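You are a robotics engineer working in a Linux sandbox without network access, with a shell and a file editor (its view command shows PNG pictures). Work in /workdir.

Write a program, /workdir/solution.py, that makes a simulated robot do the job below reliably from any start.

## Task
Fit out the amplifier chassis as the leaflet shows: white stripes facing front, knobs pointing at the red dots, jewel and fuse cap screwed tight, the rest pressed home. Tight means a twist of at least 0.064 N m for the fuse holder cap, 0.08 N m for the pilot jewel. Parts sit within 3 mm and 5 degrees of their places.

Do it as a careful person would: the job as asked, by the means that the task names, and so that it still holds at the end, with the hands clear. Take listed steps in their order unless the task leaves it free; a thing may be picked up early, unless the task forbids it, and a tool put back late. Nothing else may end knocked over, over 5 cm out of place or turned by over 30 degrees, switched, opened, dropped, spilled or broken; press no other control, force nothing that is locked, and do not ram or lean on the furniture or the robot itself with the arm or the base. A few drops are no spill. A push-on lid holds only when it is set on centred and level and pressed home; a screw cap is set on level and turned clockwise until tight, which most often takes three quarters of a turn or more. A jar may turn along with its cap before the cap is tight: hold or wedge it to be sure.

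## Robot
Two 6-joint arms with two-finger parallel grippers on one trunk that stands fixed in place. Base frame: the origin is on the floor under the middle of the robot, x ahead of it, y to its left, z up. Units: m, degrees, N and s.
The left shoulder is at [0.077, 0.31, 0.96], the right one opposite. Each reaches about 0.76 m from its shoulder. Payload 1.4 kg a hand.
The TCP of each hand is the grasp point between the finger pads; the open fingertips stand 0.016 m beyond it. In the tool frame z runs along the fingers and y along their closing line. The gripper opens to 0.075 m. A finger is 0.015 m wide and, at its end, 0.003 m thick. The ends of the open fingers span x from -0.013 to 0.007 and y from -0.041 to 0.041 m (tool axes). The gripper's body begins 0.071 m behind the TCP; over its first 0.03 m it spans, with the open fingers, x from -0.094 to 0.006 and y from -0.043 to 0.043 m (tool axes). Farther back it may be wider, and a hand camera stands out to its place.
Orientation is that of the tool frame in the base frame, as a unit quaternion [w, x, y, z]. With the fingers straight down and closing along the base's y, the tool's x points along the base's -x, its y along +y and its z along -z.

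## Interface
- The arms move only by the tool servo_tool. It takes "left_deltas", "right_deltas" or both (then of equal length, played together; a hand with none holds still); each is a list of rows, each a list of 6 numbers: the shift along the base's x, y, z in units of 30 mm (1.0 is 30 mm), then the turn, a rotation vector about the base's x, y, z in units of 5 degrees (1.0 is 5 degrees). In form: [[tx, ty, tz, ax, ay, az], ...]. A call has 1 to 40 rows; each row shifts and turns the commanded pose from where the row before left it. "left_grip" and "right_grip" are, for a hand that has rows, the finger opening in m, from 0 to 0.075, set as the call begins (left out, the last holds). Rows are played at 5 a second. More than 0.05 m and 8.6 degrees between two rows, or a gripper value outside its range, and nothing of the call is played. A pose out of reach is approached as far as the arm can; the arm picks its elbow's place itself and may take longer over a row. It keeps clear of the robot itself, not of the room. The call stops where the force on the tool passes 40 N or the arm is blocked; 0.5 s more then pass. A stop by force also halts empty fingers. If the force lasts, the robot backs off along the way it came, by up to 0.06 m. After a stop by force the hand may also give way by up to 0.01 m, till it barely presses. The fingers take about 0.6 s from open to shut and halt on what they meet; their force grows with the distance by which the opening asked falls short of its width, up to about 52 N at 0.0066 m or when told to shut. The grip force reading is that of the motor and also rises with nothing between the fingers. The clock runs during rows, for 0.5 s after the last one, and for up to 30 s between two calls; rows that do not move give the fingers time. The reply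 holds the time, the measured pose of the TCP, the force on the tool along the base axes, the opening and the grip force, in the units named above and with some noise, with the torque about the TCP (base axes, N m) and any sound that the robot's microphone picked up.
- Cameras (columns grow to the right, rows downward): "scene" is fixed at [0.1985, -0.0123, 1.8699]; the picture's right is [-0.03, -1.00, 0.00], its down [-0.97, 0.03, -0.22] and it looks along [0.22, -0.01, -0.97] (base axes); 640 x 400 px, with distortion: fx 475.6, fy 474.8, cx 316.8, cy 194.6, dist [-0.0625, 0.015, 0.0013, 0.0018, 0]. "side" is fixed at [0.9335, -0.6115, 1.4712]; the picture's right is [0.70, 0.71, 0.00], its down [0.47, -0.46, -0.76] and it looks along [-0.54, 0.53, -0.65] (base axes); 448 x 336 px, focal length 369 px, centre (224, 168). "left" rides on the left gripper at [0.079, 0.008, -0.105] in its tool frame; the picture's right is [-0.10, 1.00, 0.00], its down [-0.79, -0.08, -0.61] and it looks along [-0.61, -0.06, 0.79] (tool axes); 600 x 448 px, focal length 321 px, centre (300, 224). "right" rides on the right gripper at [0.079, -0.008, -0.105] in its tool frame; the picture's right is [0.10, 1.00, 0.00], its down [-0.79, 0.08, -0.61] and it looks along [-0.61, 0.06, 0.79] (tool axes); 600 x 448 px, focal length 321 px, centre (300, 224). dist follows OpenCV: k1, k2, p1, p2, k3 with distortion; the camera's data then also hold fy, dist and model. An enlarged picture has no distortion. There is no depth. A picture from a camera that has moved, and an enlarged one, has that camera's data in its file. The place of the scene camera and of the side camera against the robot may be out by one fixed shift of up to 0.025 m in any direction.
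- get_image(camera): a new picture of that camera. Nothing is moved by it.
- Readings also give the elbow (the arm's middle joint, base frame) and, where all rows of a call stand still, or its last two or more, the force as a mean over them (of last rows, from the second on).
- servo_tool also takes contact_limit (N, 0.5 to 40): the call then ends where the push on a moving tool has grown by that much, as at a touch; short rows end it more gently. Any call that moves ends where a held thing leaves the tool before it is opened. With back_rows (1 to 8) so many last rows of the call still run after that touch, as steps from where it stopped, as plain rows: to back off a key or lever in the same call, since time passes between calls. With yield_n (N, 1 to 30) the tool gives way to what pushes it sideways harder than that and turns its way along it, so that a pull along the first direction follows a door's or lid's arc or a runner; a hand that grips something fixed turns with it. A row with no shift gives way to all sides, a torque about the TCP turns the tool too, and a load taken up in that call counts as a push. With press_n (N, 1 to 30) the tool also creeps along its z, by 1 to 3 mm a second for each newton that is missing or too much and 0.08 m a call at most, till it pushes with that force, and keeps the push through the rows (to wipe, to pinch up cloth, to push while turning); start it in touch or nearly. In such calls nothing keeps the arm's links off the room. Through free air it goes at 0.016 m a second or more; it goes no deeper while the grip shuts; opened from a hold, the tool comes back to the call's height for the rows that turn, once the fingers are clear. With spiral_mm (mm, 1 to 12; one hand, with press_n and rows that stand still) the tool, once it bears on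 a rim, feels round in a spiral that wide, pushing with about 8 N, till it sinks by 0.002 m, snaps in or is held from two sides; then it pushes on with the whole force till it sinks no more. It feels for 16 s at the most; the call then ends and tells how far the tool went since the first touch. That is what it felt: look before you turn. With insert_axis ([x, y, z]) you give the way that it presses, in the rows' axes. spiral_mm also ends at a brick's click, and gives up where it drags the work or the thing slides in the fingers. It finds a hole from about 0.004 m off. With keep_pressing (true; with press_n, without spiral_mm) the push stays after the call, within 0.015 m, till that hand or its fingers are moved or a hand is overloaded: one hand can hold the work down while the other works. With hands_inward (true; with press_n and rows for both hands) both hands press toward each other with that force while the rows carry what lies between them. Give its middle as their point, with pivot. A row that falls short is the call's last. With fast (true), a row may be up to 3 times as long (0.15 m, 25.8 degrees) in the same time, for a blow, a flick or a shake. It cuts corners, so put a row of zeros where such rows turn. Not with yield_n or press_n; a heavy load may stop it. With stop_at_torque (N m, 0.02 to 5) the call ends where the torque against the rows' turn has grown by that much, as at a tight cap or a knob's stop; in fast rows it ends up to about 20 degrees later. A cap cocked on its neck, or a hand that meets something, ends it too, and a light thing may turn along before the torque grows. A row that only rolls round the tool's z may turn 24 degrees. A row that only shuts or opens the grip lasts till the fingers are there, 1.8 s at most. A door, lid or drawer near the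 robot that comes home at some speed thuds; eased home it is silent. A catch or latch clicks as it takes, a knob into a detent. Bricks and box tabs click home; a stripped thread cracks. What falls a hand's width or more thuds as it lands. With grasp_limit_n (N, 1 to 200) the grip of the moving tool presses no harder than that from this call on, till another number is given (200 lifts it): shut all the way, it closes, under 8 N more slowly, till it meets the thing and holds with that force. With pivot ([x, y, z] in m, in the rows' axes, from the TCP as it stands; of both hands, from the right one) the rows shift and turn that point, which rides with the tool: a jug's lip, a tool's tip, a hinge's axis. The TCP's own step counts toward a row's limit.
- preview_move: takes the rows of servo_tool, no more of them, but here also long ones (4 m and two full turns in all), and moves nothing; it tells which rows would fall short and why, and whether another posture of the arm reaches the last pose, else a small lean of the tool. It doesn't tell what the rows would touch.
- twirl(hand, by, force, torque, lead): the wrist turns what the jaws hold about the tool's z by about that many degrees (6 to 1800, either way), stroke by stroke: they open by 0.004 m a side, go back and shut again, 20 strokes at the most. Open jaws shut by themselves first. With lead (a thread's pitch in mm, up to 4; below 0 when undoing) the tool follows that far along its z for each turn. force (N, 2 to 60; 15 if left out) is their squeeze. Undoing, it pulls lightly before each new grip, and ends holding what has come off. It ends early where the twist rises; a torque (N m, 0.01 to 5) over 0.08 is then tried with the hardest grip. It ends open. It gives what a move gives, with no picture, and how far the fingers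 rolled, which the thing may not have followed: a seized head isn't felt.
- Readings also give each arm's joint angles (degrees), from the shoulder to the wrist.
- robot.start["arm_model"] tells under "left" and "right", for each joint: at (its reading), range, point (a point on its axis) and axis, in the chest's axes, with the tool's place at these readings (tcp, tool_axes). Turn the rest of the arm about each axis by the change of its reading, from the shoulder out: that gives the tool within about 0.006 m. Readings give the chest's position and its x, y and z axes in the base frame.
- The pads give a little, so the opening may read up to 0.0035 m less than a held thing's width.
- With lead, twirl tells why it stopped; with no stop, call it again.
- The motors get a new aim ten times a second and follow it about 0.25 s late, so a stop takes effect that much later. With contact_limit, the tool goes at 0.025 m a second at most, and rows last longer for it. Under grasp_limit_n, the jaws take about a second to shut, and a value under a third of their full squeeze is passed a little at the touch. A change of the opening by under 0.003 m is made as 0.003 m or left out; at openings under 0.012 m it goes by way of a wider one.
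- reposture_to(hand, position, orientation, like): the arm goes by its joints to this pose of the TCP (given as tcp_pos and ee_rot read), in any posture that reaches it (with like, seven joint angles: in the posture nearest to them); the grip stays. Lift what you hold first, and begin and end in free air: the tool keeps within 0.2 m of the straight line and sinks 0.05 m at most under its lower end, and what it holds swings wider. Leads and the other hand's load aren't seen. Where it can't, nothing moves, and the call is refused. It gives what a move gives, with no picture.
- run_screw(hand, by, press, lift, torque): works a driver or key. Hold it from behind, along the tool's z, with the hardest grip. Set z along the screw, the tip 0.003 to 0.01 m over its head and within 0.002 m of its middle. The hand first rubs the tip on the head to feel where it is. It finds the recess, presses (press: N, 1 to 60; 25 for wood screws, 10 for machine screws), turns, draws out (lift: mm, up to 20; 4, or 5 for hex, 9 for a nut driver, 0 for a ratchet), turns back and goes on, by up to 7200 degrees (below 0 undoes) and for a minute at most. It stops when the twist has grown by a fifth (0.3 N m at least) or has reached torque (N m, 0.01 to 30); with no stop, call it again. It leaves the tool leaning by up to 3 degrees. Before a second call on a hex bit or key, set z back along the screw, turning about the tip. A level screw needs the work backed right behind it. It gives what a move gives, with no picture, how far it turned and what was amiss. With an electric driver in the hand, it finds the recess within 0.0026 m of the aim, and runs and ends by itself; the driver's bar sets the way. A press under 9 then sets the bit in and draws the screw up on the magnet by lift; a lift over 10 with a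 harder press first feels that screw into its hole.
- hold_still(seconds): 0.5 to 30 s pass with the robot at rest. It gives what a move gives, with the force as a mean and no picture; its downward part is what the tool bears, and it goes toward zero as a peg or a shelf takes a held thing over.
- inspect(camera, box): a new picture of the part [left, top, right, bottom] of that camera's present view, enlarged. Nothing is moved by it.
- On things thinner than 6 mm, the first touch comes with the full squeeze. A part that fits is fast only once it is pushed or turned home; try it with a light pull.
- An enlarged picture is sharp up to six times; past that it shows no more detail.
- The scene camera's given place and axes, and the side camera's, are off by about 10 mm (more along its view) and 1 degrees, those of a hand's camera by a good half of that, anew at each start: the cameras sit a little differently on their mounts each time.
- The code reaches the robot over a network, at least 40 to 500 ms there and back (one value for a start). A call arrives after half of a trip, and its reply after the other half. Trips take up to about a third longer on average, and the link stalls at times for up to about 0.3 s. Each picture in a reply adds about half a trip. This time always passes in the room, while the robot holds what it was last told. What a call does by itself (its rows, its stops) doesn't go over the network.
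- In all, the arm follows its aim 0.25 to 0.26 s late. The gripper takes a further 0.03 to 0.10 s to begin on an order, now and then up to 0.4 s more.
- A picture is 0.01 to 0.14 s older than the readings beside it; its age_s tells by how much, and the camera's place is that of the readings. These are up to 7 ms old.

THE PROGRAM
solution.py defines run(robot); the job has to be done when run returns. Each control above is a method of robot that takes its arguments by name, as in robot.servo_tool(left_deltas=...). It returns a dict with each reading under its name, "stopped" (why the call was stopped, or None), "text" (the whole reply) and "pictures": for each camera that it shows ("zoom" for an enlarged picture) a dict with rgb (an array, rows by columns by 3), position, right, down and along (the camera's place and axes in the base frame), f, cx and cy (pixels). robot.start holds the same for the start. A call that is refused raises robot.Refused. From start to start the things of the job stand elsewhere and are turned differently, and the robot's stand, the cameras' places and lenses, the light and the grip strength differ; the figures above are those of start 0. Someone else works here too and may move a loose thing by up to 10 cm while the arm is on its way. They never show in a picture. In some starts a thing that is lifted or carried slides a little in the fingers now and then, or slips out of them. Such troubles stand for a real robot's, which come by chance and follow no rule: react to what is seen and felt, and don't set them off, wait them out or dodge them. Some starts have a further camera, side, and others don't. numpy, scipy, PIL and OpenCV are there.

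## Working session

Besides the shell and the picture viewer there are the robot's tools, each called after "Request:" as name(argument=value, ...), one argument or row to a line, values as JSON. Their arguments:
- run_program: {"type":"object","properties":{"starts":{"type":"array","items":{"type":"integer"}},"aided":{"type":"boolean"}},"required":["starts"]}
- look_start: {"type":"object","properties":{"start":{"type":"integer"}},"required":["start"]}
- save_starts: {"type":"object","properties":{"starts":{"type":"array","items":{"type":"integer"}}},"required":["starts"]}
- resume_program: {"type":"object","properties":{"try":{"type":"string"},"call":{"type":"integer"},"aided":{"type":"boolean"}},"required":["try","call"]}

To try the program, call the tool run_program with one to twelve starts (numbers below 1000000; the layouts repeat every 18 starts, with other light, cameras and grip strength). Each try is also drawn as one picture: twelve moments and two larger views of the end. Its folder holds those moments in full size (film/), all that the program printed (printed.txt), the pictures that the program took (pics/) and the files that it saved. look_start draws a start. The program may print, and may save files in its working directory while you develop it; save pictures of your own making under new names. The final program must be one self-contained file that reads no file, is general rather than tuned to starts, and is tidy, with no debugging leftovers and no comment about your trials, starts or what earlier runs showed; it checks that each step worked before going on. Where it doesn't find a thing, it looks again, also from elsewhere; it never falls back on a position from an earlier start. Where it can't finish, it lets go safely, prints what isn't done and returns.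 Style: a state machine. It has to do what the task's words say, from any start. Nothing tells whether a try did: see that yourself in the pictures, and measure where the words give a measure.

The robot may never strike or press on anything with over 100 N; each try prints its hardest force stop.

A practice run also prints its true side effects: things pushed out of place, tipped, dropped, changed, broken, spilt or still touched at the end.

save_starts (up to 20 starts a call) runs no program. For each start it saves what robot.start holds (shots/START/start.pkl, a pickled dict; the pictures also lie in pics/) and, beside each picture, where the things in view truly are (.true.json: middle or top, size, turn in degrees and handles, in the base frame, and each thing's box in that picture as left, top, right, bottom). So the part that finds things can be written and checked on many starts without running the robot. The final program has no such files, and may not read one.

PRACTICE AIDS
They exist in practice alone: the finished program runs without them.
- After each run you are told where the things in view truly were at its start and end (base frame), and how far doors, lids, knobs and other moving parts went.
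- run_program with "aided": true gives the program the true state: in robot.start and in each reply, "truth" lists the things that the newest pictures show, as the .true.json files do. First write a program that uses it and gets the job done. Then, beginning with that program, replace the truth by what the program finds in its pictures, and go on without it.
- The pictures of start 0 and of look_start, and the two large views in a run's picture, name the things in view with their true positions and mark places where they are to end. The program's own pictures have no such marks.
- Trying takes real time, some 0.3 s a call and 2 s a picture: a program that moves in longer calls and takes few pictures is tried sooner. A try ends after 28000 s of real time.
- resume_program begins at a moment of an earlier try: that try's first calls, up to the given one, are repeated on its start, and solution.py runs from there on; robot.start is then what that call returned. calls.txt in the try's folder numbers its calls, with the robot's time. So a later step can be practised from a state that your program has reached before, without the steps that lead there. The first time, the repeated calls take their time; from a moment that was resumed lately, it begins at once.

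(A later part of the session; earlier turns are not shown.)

```bash
cd /workdir; ls; ls dev | head -100; wc -l src/*
```

```text
dev
pics
runs
shots
solution.py
src
start0
004_start0.loc
004_start4.loc
ang.py
b0.py
base0.py
bench.pkl
build.py
cal0.py
cal1.py
cal2.py
data.py
dr.py
e1.py
e2.py
e3.py
e4.py
e5.py
ed.py
f0.py
f1.py
f2.py
f3.py
f4.py
f5.py
f6.py
f7.py
fits0.pkl
fr0.py
fr1.py
fr2.py
g0.py
g1.py
geo0.py
geo1.py
ink_a.npy
ink_b.npy
jac.py
k0.py
k1.py
kin0.py
kn.py
kn2.py
ld.py
loc0.py
log.py
m_cal.py
m_cal2.py
m_cal3.py
m_survey.py
mock.out
mock.py
mont.py
only.py
ortho0.py
ortho_a.npy
ortho_b.npy
p0.py
p1.py
plot.py
q1.py
rec.py
s0.py
sh.py
sh2.pkl
sh2.py
sh3.py
sol.py
src_031
st0.py
st1.py
st2.py
st3.py
st4.py
stats.pkl
t0.py
t1.py
t2.py
t3.py
tmpl0.py
tmpl1.py
tr.sh
v
v1.py
v2.py
v3.py
warp.npy
x1.py
x10.py
x11.py
x12.py
x13.py
x14.py
x15.py
x2.py
x3.py
x4.py
x5.py
x6.py
x7.py
x8.py
   120 src/00_head.py
   136 src/10_kin.py
   209 src/20_view.py
   108 src/30_room.py
   163 src/40_parts.py
   292 src/45_sight.py
   313 src/50_robot.py
   208 src/55_bench.py
   166 src/58_hold.py
   198 src/60_plan.py
   455 src/70_job.py
  2368 total
```

```bash
cd /workdir; cat src/70_job.py
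```

```text
# ---------------------------------------------------------------------------------------------
# The job
# ---------------------------------------------------------------------------------------------

TOLERANCE = 2.8 * DEG
THREAD = 1120 * DEG  # a little more than it takes; the rest is lost as the part slips in the fingers
PATIENCE = 80


class Job:
    """The state machine: each state is a method that does one step, checks it and returns the next state."""

    def __init__(self, robot):
        self.robot, self.lettering, self.bench = robot, Lettering(), Bench()
        self.scene, self.arms = FixedCamera(robot, "scene"), [Arm(robot, side) for side in SIDES]
        self.grasps = {kind: Grasps.of(kind) for kind in COUNTS}
        self.calibrated = False
        self.plan = None  # how the next part is to be held, where it is to go, and whether that is its socket
        self.hold = None  # set while fingers are at a part
        self.taken_from = None
        self.unseen = None  # places that are yet to be searched for a lost part

    @property
    def socket(self):
        """The socket that is next in the leaflet."""
        return next((socket for socket in self.bench.sockets if not socket.done), None)

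    def run(self):
        state, socket, steps = self.calibrate, None, 0
        while self.socket and steps < PATIENCE:
            steps, socket = steps + 1 if self.socket is socket else 0, self.socket
            trace(f"== {state.__name__} {socket.kind.name} #{self.robot.n} t={self.robot.t:.0f}")  #DEV
            try:
                state = state()
            except (Trouble, self.robot.Refused) as trouble:  #DEV
                trace(f"!! {type(trouble).__name__} {trouble} #{self.robot.n}")  #DEV
                state, steps = self.recover, steps + 3  #DEV
            except (Trouble, self.robot.Refused):
                state, steps = self.recover, steps + 3
        self.finish()

    # Moving and looking

    def other(self, arm):
        return self.arms[1 - self.arms.index(arm)]

    def obstacles(self, arm):
        return self.bench.solids() + self.other(arm).solids()

    def park(self, arm):
        if not arm.parked:
            arm.move(arm.rest, self.obstacles(arm))
            arm.regain()

    def reach(self, arm, tool, opening):
        """Brings the fingers to a little way before a pose."""
        self.park(self.other(arm))
        arm.move(arm.model.motor_angles(tool @ shift(z=-STANDOFF)), self.obstacles(arm), opening=opening)

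    def vantage(self, arms, points, toward, distances=(.2, .36)):
        """Takes one of these arms to where its camera sees the points, if possible from the direction `toward`."""
        target, solids, options = points.mean(0), self.bench.solids(), []
        for arm in arms:
            q, eyes = arm.outlooks(target, distances, self.obstacles(arm), count=12000)
            costs = length(unit(eyes - target) - toward) ** 2 + .08 * np.abs(q - arm.q).max(1)
            balls = self.other(arm).balls(self.other(arm).q)
            for index in np.argsort(costs)[:60]:
                options.append((costs[index] + 1.5 * hidden(points, eyes[index], solids, balls).mean(), arm, q[index]))
        for _, arm, q in sorted(options, key=lambda option: option[0])[:20:4]:
            route = arm.route(q, self.obstacles(arm))
            if route:
                arm.follow(route)
                return arm
        raise Trouble("no place to look from")

    def take_bearings(self, arm):
        """Corrects an arm's model by the lettering, as far as its camera sees that."""
        view = arm.camera.shoot(self.lettering.points)
        before = arm.tool  #DEV
        arm.sight(view, self.lettering.refine(view, (.005, .02), False))
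        trace(f"  bearings {arm.side} {len(arm.model.sightings)}", (gap(before, arm.tool) / np.repeat([MM, DEG], 3)).round(1))  #DEV

    def picture(self, camera, view):
        balls = [carry_balls(arm.tool, np.vstack([finger_balls(arm.width), KNUCKLES])) if arm.camera is camera
                 else arm.balls(arm.q) for arm in self.arms]
        return Picture(view, camera.white, np.vstack(balls))

    def close_up(self, camera, kind, pose):
        return self.picture(camera, camera.shoot(np.vstack([solid.corners(.012) for solid in kind.solids(pose)])))

    def study(self, part, camera):
        """Fits a loose part anew with one more close picture; tells where that one alone has it, if anywhere."""
        kind, picture = part.kind, self.close_up(camera, part.kind, part.pose)
        part.pictures = part.pictures[-1:] + [picture]
        match = self.bench.refit(part, part.pictures)
        record("refit", kind, part.pose, match, part.pictures)  #DEV
        seen = fit(kind, match.pose, np.diag([1.5 * MM] * 3 + [1.5 * DEG] * 3), [picture], self.bench.solids(part), rounds=3)
        record("seen", kind, match.pose, seen, [picture])  #DEV
        if plausible(seen) and (seen.edges > .25 or kind not in SMALL or camera is self.scene):
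            part.pose = match.pose
            return seen.pose
        if seen.share > .4:
            self.bench.ghosts.append((kind, part.pose))
            part.moved(None)
        return part.pose

    def study_held(self, *observers):
        """Corrects the hold by what the camera of that hand, and perhaps that of the other, shows of the part."""
        hold, kind, solids = self.hold, self.hold.part.kind, self.bench.solids(self.hold.part)
        pictures = [self.close_up(arm.camera, kind, hold.pose) for arm in (hold.arm, *observers)]
        hold.centre()
        spread = np.diag([3 * MM, .6 * MM, 3 * MM, 1.5 * DEG, 5 * DEG, 1.5 * DEG]) @ np.kron(np.eye(2), hold.arm.tool[:3, :3].T)
        if kind is KNOB:
            spread = np.vstack([spread, np.r_[0, 0, 0, 3 * DEG * hold.pose[:3, 2]]])
        match = fit(kind, hold.pose, spread, pictures, solids, colour=30, rounds=5)
        record("held", kind, hold.pose, match, pictures, spread=spread, tool=hold.arm.tool, solids=solids)  #DEV
        if sharp(match):
            hold.tool = invert(match.pose) @ hold.arm.tool
            if kind is SHIELD and wrong_way_round(match.pose, pictures, solids):
                hold.tool = invert(kind.flipped(match.pose)) @ hold.arm.tool
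                raise Trouble("the shield is held upside down")

    def release(self):
        self.hold.let_go(self.bench.solids(self.hold.part))
        self.hold = None

    def grip_in_socket(self, angle, force=200):
        """Takes hold of the part in the socket to turn it by an angle; tells how much of that one stroke does."""
        part = self.socket.part
        hold, stroke = plan_stroke(self.arms, self.grasps[part.kind], part, angle, self.bench)
        trace(f"  stroke {stroke / DEG:.0f} of {angle / DEG:.0f} {hold.arm.side} slant {np.degrees(np.arccos(-hold.tool[2, 2])):.0f}", (hold.tool[:3, 3] / MM).round())  #DEV
        self.reach(hold.arm, part.pose @ hold.tool, hold.opening(part.pose, self.bench.solids(part)))
        self.hold = hold
        hold.close_in(part.pose, force)
        return stroke

    def calibrate_arm(self, arm):
        """Looks at the lettering from postures that differ as much as they can."""
        middle, visited = np.array([-.03, 0, 0]), []
        while len(arm.model.sightings) < 9:
            if len(visited) > 15:
                raise Trouble("a hand's camera does not find the chassis")
            count = len(arm.model.sightings)
            solids = [LEAFLET.moved(shift(x=-.02)), Solid.box((-300, -700, -58), (250, 700, 65 if count else 90))]
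            q, eyes = arm.outlooks(middle, (.18, .36) if count else (.27, .36), solids, (12 * DEG, 24 * DEG) if count else (5 * DEG, 12 * DEG))
            steepness = unit(eyes - middle)[:, 2]
            apart = np.array([length((q - other) * (1, 1, 1, 1, 1, .6)) for other in visited or [arm.rest]])
            if count:
                merits = np.minimum(apart.min(0), .05 + .3 * count) - .25 * apart[-1] - (steepness < .35)
            else:
                merits = np.minimum(apart.min(0), .4) + 2 * steepness - .2 * np.abs(q[:, 4:]).sum(1)
            visited.append(q[np.argmax(merits)])
            arm.move(visited[-1], solids)
            before = arm.tool  #DEV
            view = arm.camera.shoot(self.lettering.points) if count else arm.camera.take(arm.camera.whole.centre, 1.05)
            found = self.lettering.refine(view, (.015, .05)) if count else None
            arm.sight(view, found or self.lettering.locate(view, .3, np.arange(-8, 9, 4) * DEG, [.92, 1, 1.08], (.03, .1)))
            trace(f"  cal {arm.side} {len(arm.model.sightings)}", (visited[-1] / DEG).round(), (gap(before, arm.tool) / np.repeat([MM, DEG], 3)).round(1))  #DEV
        arm.move(arm.rest, solids)

    # The states

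    def calibrate(self):
        """Ties the scene camera and both arms to the chassis."""
        for arm in self.arms:
            arm.follow([arm.rest])
        if not self.scene.register(self.lettering):
            raise Trouble("the scene camera does not find the chassis")
        base = self.scene.robot_base()
        for arm in self.arms:
            arm.model = ArmModel(base @ arm.origin, arm.model.nominal_mount)
            self.calibrate_arm(arm)
            base[:3, 3] += (arm.model.base - arm.model.nominal_base)[:3, 3]
        self.calibrated = True
        return self.survey

    def survey(self):
        """Sees from above where the loose parts are now."""
        for arm in sorted(self.arms, key=lambda arm: not arm.route(arm.rest, self.obstacles(arm))):
            self.park(arm)
        view = self.scene.map(TRAY, (-.3, -.62), (.16, .62), 1000)
        drift = self.lettering.drift(view)
        if drift is not None:
            self.scene.pose, view = invert(drift) @ self.scene.pose, view.at(invert(drift) @ view.pose)
            for known in (self.bench, *(arm.model for arm in self.arms)):
                known.reframe(invert(drift))
        picture = self.picture(self.scene, view)
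        self.bench.find_trays(picture)
        self.bench.update(picture)
        self.bench.find_clutter(picture)
        return self.inspect if self.socket.part else self.choose

    def choose(self):
        """Plans how to bring a part to the socket."""
        kind = self.socket.kind
        for part in self.bench.loose(kind):
            if part.pose is not None and not part.pictures:
                self.study(part, self.scene)
        parts = [part for part in self.bench.loose(kind) if part.pose is not None]
        if not parts:
            return self.look_around
        self.unseen = None
        for part in parts:
            if self.socket.holds(part.pose):
                self.socket.take(part, part.pose)
                return self.inspect
        self.plan = plan_carry(self.arms, self.grasps[kind], parts, self.socket, self.bench)
        return self.pick if self.plan else self.drag

    def look_around(self):
        """Seeks a lost part with a hand's camera, first in the places that the scene camera does not see."""
        if self.unseen is None or not len(self.unseen):
            first, self.unseen, self.bench.ghosts = self.unseen is None, self.bench.places(), []
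            view = self.scene.outline()
            blind = hidden(self.unseen, view.eye, self.bench.solids()) | ~view.shows(self.scene.raw_pixels(self.unseen), 8)
            self.unseen = self.unseen[blind] if first and blind.any() else self.unseen
        near = length(self.unseen[:, None] - self.unseen) < .09
        near = near[np.argmax(near.sum(1))]
        points, self.unseen = self.unseen[near], self.unseen[~near]
        for arm in self.arms:
            self.park(arm)
        arm = self.vantage(self.arms, points, UP, (.25, .42))
        picture = self.picture(arm.camera, arm.camera.take(arm.camera.whole.centre, 1.05))
        view = picture.view
        self.unseen = self.unseen[~view.shows(view.project(self.unseen), 40) | (length(self.unseen - view.eye) > .45)
                                  | hidden(self.unseen, view.eye, self.bench.solids(), picture.balls)]
        for part in self.bench.loose(self.socket.kind):
            match = self.bench.search(part, picture)
            record("search", part.kind, None, match, [picture])  #DEV
            if match:
                part.moved(match.pose)
                self.study(part, arm.camera)
        return self.choose

    def drag(self):
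        """Pulls a part that the fingers can't get round out into the open, if a closer look shows no other way."""
        kind = self.socket.kind
        part = next(part for part in self.bench.loose(kind) if part.pose is not None)
        if len(part.pictures) < 2:
            self.study(part, self.vantage(self.arms, kind.middle(part.pose)[None] + UP * 1.2 * kind.radius, UP).camera)
            return self.choose
        plan = plan_drag(self.arms, self.grasps[kind], part, self.bench)
        part.moved(part.pose)
        if not plan:
            raise Trouble("no way to get at the part")
        arm, tool, pull = plan
        self.reach(arm, tool, 0)
        try:
            slack = arm.approach(tool, tool[:3, 2], (.036, .023, .011, 0))
            arm.settle(tool)
            arm.glide(shift(*pull) @ tool, .03, slack)
        finally:
            part.moved(None)
            arm.glide(arm.tool @ shift(z=-STANDOFF))
        return self.survey

    def pick(self):
        """Takes the part up, if a look from the hand shows it to be where the plan has it."""
        hold, _, direct = self.plan
        arm, part, planned = hold.arm, hold.part, hold.part.pose
        opening = hold.opening(planned, self.bench.solids(part))
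        self.reach(arm, planned @ hold.tool, opening)
        pose = self.study(part, arm.camera)
        if pose is None:
            return self.survey
        change = gap(planned @ hold.tool, part.pose @ hold.tool)
        if length(change[:3]) > 5 * MM or length(change[3:]) > 7 * DEG:
            return self.choose
        self.hold, self.taken_from = hold, part.pose
        part.moved(part.pose)
        hold.close_in(pose)
        part.moved(None)
        part.failures = []
        if not hold.lift(LIFT):
            part.moved(self.taken_from)
            raise Trouble("the part stayed behind")
        return self.seat if direct else self.put_down

    def put_down(self):
        """Sets the part down, to take it anew."""
        hold, target = self.hold, self.plan[1]
        rim = lowered(hold.part.kind, target, self.bench.floors)
        hold.arm.move(hold.angles(shift(z=LIFT) @ target), self.obstacles(hold.arm), hold.load)
        hold.part.moved(target)
        if rim[2, 3] > target[2, 3] + 3 * MM:
            hold.feel(rim, OFFSETS[0])
            hold.sink(target)
        else:
            hold.arm.approach(target @ hold.tool, -UP, (.02, .011, .004, 0, -.002))
        self.release()
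        return self.survey

    def seat(self):
        """Puts the part into its socket, under the eye of the other hand."""
        hold, socket, seat = self.hold, self.socket, self.plan[1]
        arm, hover = hold.arm, shift(z=socket.rim - socket.free + HOVER)
        arm.move(hold.angles(hover @ seat), self.obstacles(arm), hold.load)
        side = unit(arm.tool[:3, 1] * (1, 1, 0))
        side *= np.sign(side @ (self.other(arm).model.base - seat)[:3, 3])
        points = carry(hold.pose, [(0, 0, z) for z in np.linspace(0, socket.kind.length, 6)])
        observer = self.vantage([self.other(arm)], points, unit(side + .45 * UP), (.22, .42))
        self.take_bearings(observer)
        for offsets in OFFSETS:
            self.study_held(observer)
            seat = plan_release(hold, socket, self.bench.solids())
            if seat is None:
                raise Trouble("the part can't go in as it is held")
            arm.move(hold.angles(hover @ seat), self.obstacles(arm), hold.load)
            hold.feel(shift(z=socket.rim - socket.free) @ seat, offsets)
            trace("  felt", (hold.pose[:3, 3] - seat[:3, 3] * (1, 1, 0)).round(4) / MM)  #DEV
            if hold.pose[2, 3] < socket.rim + MM and np.hypot(*(hold.pose - seat)[:2, 3]) < 5 * MM:
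                hold.sink(seat)
            self.study_held(observer)
            if socket.holds(hold.pose):
                break
            if not hold.lift(socket.rim + HOVER - hold.pose[2, 3]):
                return self.leave
        else:
            raise Trouble("the part does not go in")
        socket.take(hold.part, hold.pose)
        aligned = socket.kind is not KNOB or abs(heading(hold.pose)) < 8 * DEG
        if socket.kind in (*STRIPES, *THREADED, FUSE) or hold.slant > 60 * DEG or not aligned:
            self.release()
        return self.inspect if socket.kind in STRIPES else self.screw if socket.kind in THREADED else self.fasten

    def leave(self):
        """Lets go of a part that is stuck at the socket or has slipped out there, to see what became of it."""
        self.socket.take(self.hold.part, self.hold.pose)
        self.hold.part.failures.append(self.hold.arm.tool)
        self.release()
        return self.survey

    def inspect(self):
        """Looks from the front how the part sits in its socket."""
        socket, part, kind = self.socket, self.socket.part, self.socket.kind
        points = carry(socket.pose(socket.home), [(-kind.radius - MM, 0, z) for z in np.linspace(.012, min(kind.length, .035), 3)])
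        arm = self.vantage(self.arms, points, unit(np.array([-1, 0, 2 if kind is KNOB else .7])))
        self.take_bearings(arm)
        picture, solids = self.close_up(arm.camera, kind, part.pose), self.bench.solids(part)
        spread = np.diag([.3 * MM, .3 * MM, 2.5 * MM, 1.5 * DEG, 1.5 * DEG, 8 * DEG if kind is KNOB else 0])
        spread[3:5, :3] = np.cross(spread[3:5, 3:], UP * kind.length / 2)  # it tilts about its foot
        match = fit(kind, part.pose, spread, [picture], solids, colour=30, rounds=5)
        record("seated", kind, part.pose, match, [picture], solids=solids)  #DEV
        if len(part.failures) > (3 if sharp(match) and socket.holds(match.pose) else 0):
            socket.part, socket.fast, part.failures = None, False, []
            part.moved(match.pose if sharp(match) else None)
            return self.survey
        angle = heading(match.pose) if kind is KNOB else 0
        if kind in STRIPES:
            stripe = stripe_turn(kind, match.pose, picture, solids)
            angle = 140 * DEG if stripe is None else wrap(heading(match.pose) + stripe)
        trace(f"  angle {angle / DEG:.1f}")  #DEV
        part.pose = socket.pose((match.pose[2, 3] + socket.home) / 2) @ turn(2, angle)
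        socket.fast &= match.pose[2, 3] < socket.home + (1.5 if kind in THREADED else 2.2) * MM
        socket.angle, last = angle, socket.angle
        if socket.fast and (abs(angle) < TOLERANCE or kind is not CAPACITOR or abs(angle - last) < .5 * DEG):
            return self.tick_off
        return self.screw if kind in THREADED else self.fasten

    def fasten(self):
        """Turns the part to face the right way or, if it was seen to need little of that, also presses it home."""
        socket, part = self.socket, self.socket.part
        angle = -heading(part.pose) if socket.kind in KEYED else 0
        stroke = angle if self.hold else self.grip_in_socket(angle)
        self.hold.twist(stroke)
        if socket.kind is KNOB and abs(angle - stroke) < DEG:
            self.study_held()  # so thin a part may have rolled between the fingers
            part.pose = part.pose @ turn(2, heading(self.hold.pose) - heading(part.pose))
            angle = stroke = -heading(part.pose)
            trace(f"  knob off {angle / DEG:.1f}")  #DEV
            self.hold.twist(stroke)
        if socket.kind is FUSE:
            self.hold.press([12])
            socket.fast = True
        elif not socket.fast and abs(angle) < 8 * DEG and abs(angle - stroke) < DEG:
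            socket.fast = self.hold.press() or self.hold.stays_put()
            if not socket.fast:
                part.failures.append(self.hold.arm.tool)
        self.release()
        return self.tick_off if socket.fast and socket.kind not in (*KEYED, FUSE) else self.inspect

    def screw(self):
        """Turns the part clockwise, stroke by stroke, down its whole thread and on till it stands the twist."""
        socket, pose = self.socket, self.socket.part.pose
        stroke = self.grip_in_socket(-THREAD, SCREW_GRIP)
        hold, at, tries = self.hold, 0, 0
        while not socket.fast and tries < 4:
            if at or socket.screwed >= THREAD:
                hold.arm.grip(hold.opening(pose, self.bench.solids(hold.part)))
                hold.swing(pose, at, 0)
                hold.arm.grip(0, SCREW_GRIP)
            if not hold.gripping:
                raise Trouble("the fingers missed the part")
            if socket.screwed < THREAD:
                at = max(stroke, socket.screwed - THREAD - DEG)
                hold.swing(pose, 0, at, 2)
                socket.screwed -= at
            else:
                socket.fast, tries = hold.resists(pose, stroke), tries + 1
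                at = stroke / 2 + wrap(heading(hold.pose) - heading(pose) - stroke / 2)
            trace(f"    screwed {socket.screwed / DEG:.0f} M", hold.arm.reply[hold.arm.side + "_wrist_torque"], (hold.pose[:3, 3] - pose[:3, 3]).round(4) / MM)  #DEV
        if not socket.fast:
            hold.part.failures.append(hold.arm.tool)
        self.release()
        return self.inspect

    def tick_off(self):
        self.socket.done, self.bench.ghosts = True, []
        return self.survey

    def recover(self):
        """Gets the hands clear after a step has gone wrong; a part that is still held is put down."""
        hold = self.hold
        if not self.calibrated:
            return self.calibrate
        if hold and hold.part.pose is None:
            socket, foot = self.socket, hold.pose[:3, 3]
            over = np.hypot(*foot[:2] - (socket.x, socket.y)) < .02
            if hold.gripping and (hold.lift(max(.025, over * (socket.rim + HOVER - foot[2]))) or not over):
                self.park(self.other(hold.arm))
                target = plan_release(hold, None, self.bench.solids())
                self.plan = hold, self.taken_from if target is None else target, False
                return self.put_down
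            if over:
                return self.leave
        if hold:
            self.release()
        for arm in self.arms:
            if not arm.route(arm.rest, self.obstacles(arm)):
                arm.glide(shift(z=.03) @ arm.tool)
        return self.survey

    def finish(self):
        """Leaves the hands empty and clear, and tells what is not done."""
        state = self.recover
        for _ in range(6):
            try:
                state = state()
                if state not in (self.recover, self.put_down, self.leave):
                    for arm in self.arms:
                        self.park(arm)
                    break
            except (Trouble, self.robot.Refused):
                state = self.recover
        if self.hold:
            with suppress(Trouble, self.robot.Refused):
                self.hold.arm.play([np.r_[-.01 * UP, 0, 0, 0]] * 40, contact_limit=8)
            with suppress(Trouble, self.robot.Refused):
                self.release()
        undone = [socket.kind.name for socket in self.bench.sockets if not socket.done or abs(socket.angle) > 5 * DEG]
        print("Not done: " + ", ".join(undone) if undone else "The chassis is fitted out.")


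def run(robot):
    Job(robot).run()
```

```bash
cd /workdir; cat src/00_head.py src/10_kin.py src/20_view.py
```

```text
"""Fit out the amplifier chassis in the order of the leaflet.

All poses are 4 x 4 matrices in the frame of the chassis: origin in the middle of its top plate,
x to the back, y to the left, z up. The lettering on the plate ties every camera, and through the
hand cameras both arms, to that frame. Lengths are in metres and angles in radians.
"""
import base64
import zlib
from contextlib import suppress
from dataclasses import dataclass, field
from itertools import islice

import cv2
import numpy as np
from scipy.optimize import least_squares

MM = 1e-3
DEG = np.pi / 180
UP = np.array([0.0, 0.0, 1.0])
SIDES = {"left": 1, "right": -1}


class Trouble(Exception):
    """A step did not work out; the state machine looks again and goes on from what it sees."""


class Stopped(Trouble):
    """The robot cut a move short."""


def trace(*args):  #DEV
    pass  #DEV


def record(*args, **more):  #DEV
    pass  #DEV


# ---------------------------------------------------------------------------------------------
# Rigid motions
# ---------------------------------------------------------------------------------------------

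def unit(v):
    return v / np.maximum(np.linalg.norm(v, axis=-1, keepdims=True), 1e-12)


def wrap(angle):
    return (angle + np.pi) % (2 * np.pi) - np.pi


def length(v):
    return np.linalg.norm(v, axis=-1)


def rotation(vector):
    vector = np.asarray(vector, float)
    angle = length(vector)[..., None, None]
    skew = np.cross(np.eye(3), unit(vector)[..., None, :])
    return np.eye(3) + np.sin(angle) * skew + (1 - np.cos(angle)) * skew @ skew


def rotation_vector(matrix):
    skew = np.array([matrix[2, 1] - matrix[1, 2], matrix[0, 2] - matrix[2, 0], matrix[1, 0] - matrix[0, 1]]) / 2
    sine = np.linalg.norm(skew)
    return skew * np.arctan2(sine, (np.trace(matrix[:3, :3]) - 1) / 2) / max(sine, 1e-12)


def frame(axes=np.eye(3), origin=(0, 0, 0)):
    """Pose(s) from axes (as columns) and origin."""
    axes, origin = np.asarray(axes, float), np.asarray(origin, float)
    pose = np.zeros(np.broadcast_shapes(axes.shape[:-2], origin.shape[:-1]) + (4, 4))
    pose[..., :3, :3], pose[..., :3, 3], pose[..., 3, 3] = axes, origin, 1
    return pose


def turn(axis, angle):
    """Pose(s) of a turn about the axis with that index."""
    angle = np.asarray(angle, float)
    pose = np.tile(np.eye(4), angle.shape + (1, 1))
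    i, j = (axis + 1) % 3, (axis + 2) % 3
    pose[..., i, i] = pose[..., j, j] = np.cos(angle)
    pose[..., j, i], pose[..., i, j] = np.sin(angle), -np.sin(angle)
    return pose


def shift(x=0.0, y=0.0, z=0.0):
    return frame(origin=np.stack(np.broadcast_arrays(x, y, z), -1))


def nudge(six):
    """Pose from a shift and a rotation vector."""
    return frame(rotation(six[3:]), six[:3])


def invert(pose):
    axes = np.swapaxes(pose[..., :3, :3], -1, -2)
    return frame(axes, -(axes @ pose[..., :3, 3:])[..., 0])


def carry(pose, points):
    """Points given in the frame of the pose(s), in the outer frame."""
    points = np.asarray(points, float)
    moved = points @ np.swapaxes(pose[..., :3, :3], -1, -2)
    return moved + (pose[..., :3, 3] if points.ndim == 1 else pose[..., None, :3, 3])


def gap(start, end):
    """Shift and rotation vector, both in the outer axes, that lead from one pose to another."""
    return np.r_[end[:3, 3] - start[:3, 3], rotation_vector(end[:3, :3] @ start[:3, :3].T)]


def advance(pose, six):
    """The pose after a shift and a turn about its own origin, both in the outer axes."""
    return frame(rotation(six[..., 3:]) @ pose[..., :3, :3], pose[..., :3, 3] + six[..., :3])


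def heading(pose):
    return np.arctan2(pose[..., 1, 0], pose[..., 0, 0])


# ---------------------------------------------------------------------------------------------
# Kinematics of one arm, from the point where its first axis is level with the shoulder
# ---------------------------------------------------------------------------------------------

SHOULDER, UPPER_ARM, WRIST, PALM, TCP_OFFSET = 0.02, 0.264, 0.074, 0.1663, 0.044
FOREARM, FOREARM_CRANK = np.hypot(0.245, 0.06), np.arctan2(0.06, 0.245)
# Joints: swivel, shoulder, elbow (0 = stretched), wrist pitch, wrist yaw, roll.
JOINT_LOW = np.array([-110, -40, 0, -88, -88, -118]) * DEG
JOINT_HIGH = np.array([110, 118, 161, 88, 88, 118]) * DEG
STIFFNESS = np.array([80, 80, 80, 10, 10, 10])
MOST_GIVE = np.array([10, 11, 10, 11, 11, 11]) * DEG


def link_frames(q):
    """Frames of the six links and of the tool for joint angles q."""
    swivel = turn(2, q[..., 0])
    upper = swivel @ shift(x=SHOULDER) @ turn(1, q[..., 1])
    fore = upper @ shift(z=UPPER_ARM) @ turn(1, q[..., 2])
    pitch = fore @ shift(z=FOREARM) @ turn(1, q[..., 3] + FOREARM_CRANK)
    yaw = pitch @ shift(z=WRIST) @ turn(0, -q[..., 4])
    roll = yaw @ turn(2, q[..., 5])
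    return swivel, upper, fore, pitch, yaw, roll, roll @ shift(TCP_OFFSET, 0, PALM)


def forward(q):
    return link_frames(q)[-1]


def inverse(tool):
    """Joint angles (elbow up) for tool poses; the elbow angle is below 0 where they are too far."""
    x, z = tool[..., :3, 0], tool[..., :3, 2]
    centre = tool[..., :3, 3] - PALM * z - TCP_OFFSET * x
    swivel = np.arctan2(centre[..., 1], centre[..., 0])
    out = np.stack([np.cos(swivel), np.sin(swivel), 0 * swivel], -1)
    dip = np.arctan2(-z[..., 2], (z * out).sum(-1))
    yaw = np.arcsin(np.clip(out[..., 0] * z[..., 1] - out[..., 1] * z[..., 0], -1, 1))
    reach = np.hypot(centre[..., 0], centre[..., 1]) - WRIST * np.cos(dip) - SHOULDER
    height = centre[..., 2] + WRIST * np.sin(dip)
    cosine = (reach ** 2 + height ** 2 - UPPER_ARM ** 2 - FOREARM ** 2) / (2 * UPPER_ARM * FOREARM)
    elbow = np.where(cosine > 1, 1 - cosine, np.arccos(np.clip(cosine, -1, 1)))
    shoulder = np.arctan2(reach, height) - np.arctan2(FOREARM * np.sin(elbow), UPPER_ARM + FOREARM * np.cos(elbow))
    pitch = wrap(dip + np.pi / 2 - shoulder - elbow - FOREARM_CRANK)
    level = -out * np.sin(dip)[..., None] - UP * np.cos(dip)[..., None]
    roll = np.arctan2((np.cross(level, x) * z).sum(-1), (level * x).sum(-1))
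    return np.stack([swivel, shoulder, elbow, pitch, yaw, roll], -1)


def jacobian(q):
    """The tool's shift and turn (rows) for a turn of each joint (columns)."""
    *links, tool = link_frames(q)
    axes = [links[0][..., :3, 2], *[link[..., :3, 1] for link in links[1:4]], -links[4][..., :3, 0], links[5][..., :3, 2]]
    return np.stack([np.concatenate([np.cross(axis, (tool - link)[..., :3, 3]), axis], -1)
                     for axis, link in zip(axes, links)], -1)


def joint_room(q):
    """The least angle between the joints and their limits; a nearly stretched elbow counts as one."""
    room = np.minimum(q - JOINT_LOW, JOINT_HIGH - q)
    room[..., 2] = np.minimum((q[..., 2] - 8 * DEG) / 2, room[..., 2])
    room[..., 4] -= 8 * DEG
    return room.min(-1)


def gravity_torques(q):
    """Rough torque of the links' weight on each joint, in N m."""
    links = link_frames(q)
    weights = [(1, 13.0, (0, 0, 0.13)), (2, 10.0, (0, 0, 0.125)), (3, 4.4, (0, 0, 0.037)),
               (4, 4.0, (0, 0, 0.02)), (5, 6.4, (0.004, 0, 0.07))]
    axes = [links[0][..., :3, 2], *[link[..., :3, 1] for link in links[1:4]], -links[4][..., :3, 0], links[5][..., :3, 2]]
    torques = np.zeros(q.shape)
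    for link, weight, centre in weights:
        at = carry(links[link], centre)
        for joint in range(1, link + 1):
            lever = at - links[joint][..., :3, 3]
            torques[..., joint] += weight * (lever[..., 0] * axes[joint][..., 1] - lever[..., 1] * axes[joint][..., 0])
    return torques


class ArmModel:
    """How the true arm differs from its readings, fitted to sightings of the chassis.

    The 30 numbers: the arm's base, the joints' zeros, the camera's mount, the joints' give under
    the arm's weight and their play under it.
    """
    MEAN = np.r_[np.zeros(18), np.array([0, .07, 0, .3, .25, 0, 0, 0, 0, .04, .07, .14]) * DEG]
    SPREAD = np.r_[.04, .04, .03, np.array([1.2, 1.2, 2.5, 1.2, 1, 1, 1.5, 2, 2]) * DEG, .003, .003, .005,
                   np.array([.5, .5, .5, .001, .03, .05, .15, .2, .001, .001, .001, .001, .03, .04, .05]) * DEG]
    BACKLASH = np.array([.095, 0, 0, 0, .03, .02]) * DEG

    def __init__(self, base, mount):
        self.nominal_base, self.nominal_mount = base, mount
        self.values = self.MEAN.copy()
        self.sightings = []

    @property
    def base(self):
        return self.nominal_base @ nudge(self.values[:6])

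    @property
    def mount(self):
        return self.nominal_mount @ nudge(self.values[12:18])

    def joint_error(self, torques):
        return self.values[6:12] + self.values[18:24] * torques + self.values[24:] * np.tanh(torques / .05)

    def tool(self, q, lag=0.0):
        """True tool pose at the motor angles q, the links lagging by `lag` within their backlash."""
        return self.base @ forward(q - lag + self.joint_error(gravity_torques(q)))

    def motor_angles(self, tool, exact=True):
        q = inverse(invert(self.base) @ tool)
        rough = q - self.values[6:12]
        return q - self.joint_error(gravity_torques(rough)) if exact else rough

    def reframe(self, motion):
        """Takes the model over into another frame."""
        self.nominal_base = motion @ self.nominal_base
        self.sightings = [(q, torques, seen @ invert(motion), weight) for q, torques, seen, weight in self.sightings]

    def learn(self, q, lag, camera, covariance):
        """Takes in a true pose of the hand camera, with its covariance in the camera's own axes."""
        noise = np.diag(np.r_[[.3 * MM] * 3, [.05 * DEG] * 3] ** 2)
        weight = np.linalg.cholesky(np.linalg.inv(covariance + noise)).T
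        self.sightings.append((q - lag, gravity_torques(q), invert(camera), weight))
        angles, torques, seen, weights = map(np.array, zip(*self.sightings[:16], *self.sightings[16:][-50:]))

        def misfit(scaled):
            self.values = self.MEAN + scaled * self.SPREAD
            off = seen @ self.base @ forward(angles + self.joint_error(torques)) @ self.mount
            six = np.c_[off[:, :3, 3], (off[:, [2, 0, 1], [1, 2, 0]] - off[:, [1, 2, 0], [2, 0, 1]]) / 2]
            errors = (weights @ six[..., None]).ravel()
            return np.r_[errors / (1 + (errors / 3) ** 2) ** .25, scaled]

        misfit(least_squares(misfit, (self.values - self.MEAN) / self.SPREAD, max_nfev=12, ftol=1e-3).x)


# ---------------------------------------------------------------------------------------------
# Pictures, and where they were taken from
# ---------------------------------------------------------------------------------------------

@dataclass
class View:
    """A pinhole picture. The pose's axes are the picture's right, its down and its line of sight."""
    rgb: np.ndarray
    focal: float
    centre: np.ndarray
    pose: np.ndarray

    @classmethod
    def of(cls, picture):
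        axes = np.array([picture["right"], picture["down"], picture["along"]], float).T
        left, _, right = np.linalg.svd(axes)
        return cls(picture["rgb"], picture["f"], np.array([picture["cx"], picture["cy"]]) - .5,
                   frame(left @ right, picture["position"]))

    def at(self, pose):
        return View(self.rgb, self.focal, self.centre, pose)

    @property
    def size(self):
        return np.array(self.rgb.shape[1::-1])

    @property
    def eye(self):
        return self.pose[:3, 3]

    @property
    def matrix(self):
        """The 3 x 4 projection matrix."""
        lens = np.array([[self.focal, 0, self.centre[0]], [0, self.focal, self.centre[1]], [0, 0, 1]])
        return lens @ invert(self.pose)[:3]

    def depth(self, points):
        return (np.asarray(points) - self.eye) @ self.pose[:3, 2]

    def project(self, points):
        local = (np.asarray(points) - self.eye) @ self.pose[:3, :3]
        return local[..., :2] / np.maximum(local[..., 2:], 1e-3) * self.focal + self.centre

    def shows(self, pixels, border=0):
        return ((pixels >= border) & (pixels <= self.size - 1 - border)).all(-1)

    def on_level(self, pixels, height):
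        """Where the rays through these pixels meet the level plane at that height."""
        flat = (np.asarray(pixels, float) - self.centre) / self.focal
        rays = flat @ self.pose[:3, :2].T + self.pose[:3, 2]
        return self.eye + rays * (height - self.eye[2]) / rays[..., 2:]

    def paint(self, mask, points, value):
        """Sets the mask where it shows the convex hull of the points."""
        hull = cv2.convexHull(np.clip(self.project(points), -2e4, 2e4).round().astype(np.int32))
        cv2.fillConvexPoly(mask, hull, value)

    def homography(self, other):
        """Maps this view's pixels to those of another one that is taken from the same place."""
        return other.matrix[:, :3] @ np.linalg.inv(self.matrix[:, :3])


def top_view(eye, height, low, high, resolution):
    """An empty view from `eye` that maps a level rectangle to scale, x up and y to the left."""
    pose = frame([[0, -1, 0], [-1, 0, 0], [0, 0, -1]], eye)
    size = np.ceil((np.array(high) - low)[::-1] * resolution).astype(int)
    centre = (np.array(high) - eye[:2])[::-1] * resolution
    return View(np.zeros((size[1], size[0], 3), np.uint8), resolution * (eye[2] - height), centre, pose)


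def stitch(target, tiles):
    """Fills a view from others that are taken from the same place; what none shows stays black."""
    for tile in tiles:
        mapping, size = target.homography(tile), tuple(target.size)
        picture = cv2.warpPerspective(tile.rgb, mapping, size, flags=cv2.WARP_INVERSE_MAP | cv2.INTER_CUBIC,
                                      borderMode=cv2.BORDER_REPLICATE)
        shown = cv2.warpPerspective(np.ones(tile.rgb.shape[:2], np.uint8), mapping, size,
                                    flags=cv2.WARP_INVERSE_MAP | cv2.INTER_NEAREST) > 0
        target.rgb[shown] = np.maximum(picture[shown], 1)
    return target


# The lettering and the dial dots on the top plate: one bit a pixel, 4 pixels a millimetre.
LETTERING = """
@@LETTERING@@
"""


class Lettering:
    """Finds where a picture was taken from by the lettering on the chassis."""
    TO_PLATE = np.array([[0, -.25 * MM, 99.875 * MM], [-.25 * MM, 0, 179.875 * MM], [0, 0, 0], [0, 0, 1]])
    DOT = 28

    def __init__(self):
        bits = np.frombuffer(zlib.decompress(base64.b64decode(LETTERING)), np.uint8)
        ink = np.unpackbits(bits).reshape(800, 1440)
        self.ink = ink.astype(np.float32)
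        self.patches = []
        for x, y, w, h, _ in cv2.connectedComponentsWithStats(cv2.dilate(ink, np.ones((3, 13), np.uint8)))[2][1:]:
            if w < 40:
                self.patches.append((x + (w - self.DOT) // 2, y + (h - self.DOT) // 2, self.DOT, self.DOT))
            else:
                count = round(w / 55)
                self.patches += [(x + i * w // count, y - 4, w // count, h + 8) for i in range(count)]
        self.points = np.array([self.TO_PLATE[:3] @ [x + w / 2 - .5, y + h / 2 - .5, 1] for x, y, w, h in self.patches])

    def guesses(self, view, span, rolls, scales):
        """Poses near the view's own at which the lettering as a whole lines up, the best first."""
        shrink = min(1.0, 600 * view.depth((-.03, 0, 0)) / view.focal)
        grey = cv2.resize(view.rgb[..., 1], None, fx=shrink, fy=shrink, interpolation=cv2.INTER_AREA).astype(np.float32)
        paper = cv2.morphologyEx(grey, cv2.MORPH_CLOSE, np.ones((4, 4), np.uint8))
        ground = cv2.erode(paper, np.ones((7, 7), np.uint8))
        marks = np.minimum((paper - grey) / (paper + 30), .25) * (ground > .7 * paper) * (ground > 60)
        marks = cv2.GaussianBlur(marks, (0, 0), 1.5)
        marks -= cv2.GaussianBlur(marks, (0, 0), 6)
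        focal, soft = view.focal * shrink, cv2.GaussianBlur(self.ink, (0, 0), 3)
        rim, found = int(span * focal), []
        canvas = np.array([[shrink, 0, rim + (shrink - 1) / 2], [0, shrink, rim + (shrink - 1) / 2], [0, 0, 1]])
        for roll in rolls:
            for scale in scales:
                pose = shift(*(scale - 1) * view.eye) @ turn(2, roll) @ view.pose
                model = cv2.warpPerspective(soft, canvas @ view.at(pose).matrix @ self.TO_PLATE,
                                            (grey.shape[1] + 2 * rim, grey.shape[0] + 2 * rim))
                model = cv2.GaussianBlur(model, (0, 0), 1.2)
                score = cv2.matchTemplate(model, marks, cv2.TM_CCORR) / np.sqrt((model ** 2).sum() + 1e-6)
                for _ in range(3):
                    _, best, _, (u, v) = cv2.minMaxLoc(score)
                    cv2.circle(score, (u, v), 6, 0, -1)
                    middle = view.at(pose).project((-.03, 0, 0))
                    rays = unit(np.c_[(middle + np.array([[0, 0], [rim - u, rim - v]]) / shrink - view.centre) / view.focal, [1, 1]])
                    found.append((best, pose @ frame(rotation(np.cross(rays[1], rays[0])))))
        return [pose for _, pose in sorted(found, key=lambda item: -item[0])]

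    def match(self, view, grey, radius, least):
        """Points of the plate and their pixels, sought within `radius` quarter millimetres."""
        mapping = view.matrix @ self.TO_PLATE
        points, pixels = [], []
        for point, (x, y, w, h) in zip(self.points, self.patches):
            corners = np.array([[x, y, 1], [x + w, y, 1], [x, y + h, 1], [x + w, y + h, 1]]) @ mapping.T
            if corners[:, 2].min() < .02 or (w == self.DOT and radius > 16):
                continue
            corners = corners[:, :2] / corners[:, 2:]
            if not view.shows(corners).all():
                continue
            steps = np.array([(corners[1] - corners[0]) / w, (corners[2] - corners[0]) / h])
            blur = np.maximum(.8 * np.sqrt(np.diag(np.linalg.inv(steps @ steps.T))), .8)
            if blur.max() > (6 if w == self.DOT else 9):
                continue
            model = cv2.GaussianBlur(self.ink[y - 16:y + h + 16, x - 16:x + w + 16], (0, 0), blur[0], sigmaY=blur[1])
            window = cv2.warpPerspective(grey, mapping @ [[1, 0, x - radius], [0, 1, y - radius], [0, 0, 1.0]],
                                         (w + 2 * radius, h + 2 * radius), flags=cv2.WARP_INVERSE_MAP | cv2.INTER_CUBIC,
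                                         borderMode=cv2.BORDER_REPLICATE)
            score = cv2.matchTemplate(window, -model[16:-16, 16:-16], cv2.TM_CCOEFF_NORMED)
            _, best, _, (u, v) = cv2.minMaxLoc(score)
            if best > least and 0 < u < 2 * radius and 0 < v < 2 * radius:
                off = np.array([u + peak_offset(score[v, u - 1:u + 2]), v + peak_offset(score[v - 1:v + 2, u])]) - radius
                points.append(point)
                pixels.append(view.project(point + self.TO_PLATE[:3, :2] @ off))
        return np.array(points), np.array(pixels)

    def refine(self, view, spread, wide=True):
        """The view's true pose, its covariance in the camera's axes and the number of marks seen.

        `spread` tells how far the view's own pose may be off, as a distance and an angle.
        """
        grey = view.rgb[..., 1].astype(np.float32)
        spread, six = np.repeat(spread, 3), np.zeros(6)
        rounds = [(36, 3, .5), (20, 2, .6), (10, .7, .7), (6, .4, .8)]
        for radius, tolerance, least in rounds[0 if wide else 1:]:
            points, pixels = self.match(view.at(view.pose @ nudge(six)), grey, radius, least)
            if len(points) < 4:
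                return None

            def misfit(six):
                errors = (view.at(view.pose @ nudge(six)).project(points) - pixels).ravel() / tolerance
                return np.r_[np.sign(errors) * np.sqrt(np.log1p(errors ** 2)), six / spread]

            fit = least_squares(misfit, six, x_scale=[.2, .2, .2, 1, 1, 1], max_nfev=25, ftol=1e-4)
            six = fit.x
        agreeing = int((np.abs(fit.fun[:-6]).reshape(-1, 2).max(1) < 1.2).sum())
        if agreeing < max(10, .7 * len(points)):
            return None
        return view.pose @ nudge(six), np.linalg.inv(fit.jac.T @ fit.jac), agreeing

    def locate(self, view, span, rolls, scales, spread):
        """As refine, for a view whose pose may be off by the angle `span`."""
        for pose in self.guesses(view, span, rolls, scales)[:10]:
            found = self.refine(view.at(pose), spread)
            if found and found[2] >= 24:
                return found
        return None

    def drift(self, view):
        """How the chassis has slid on the table since the pose of the view was found; None if it has not."""
        found = self.refine(view, (.01, .01), False) or self.locate(view, .12, np.arange(-30, 31, 3) * DEG, [1], (.03, .03))
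        ends = np.array([(-.03, -.15, 0), (-.03, .15, 0)])
        slid = view.on_level(view.at(found[0]).project(ends), 0) if found else ends
        trace("  drift", found and found[2], ((slid - ends)[:, :2] / MM).round(1).tolist())  #DEV
        if length(slid - ends).max() < MM:
            return None
        x, y, _ = slid[1] - slid[0]
        return shift(*slid.mean(0)) @ turn(2, np.arctan2(-x, y)) @ shift(*-ends.mean(0))


def peak_offset(three):
    """Where the parabola through three scores peaks, from the middle one."""
    return .5 * (three[0] - three[2]) / min(three[0] - 2 * three[1] + three[2], -1e-9)
```

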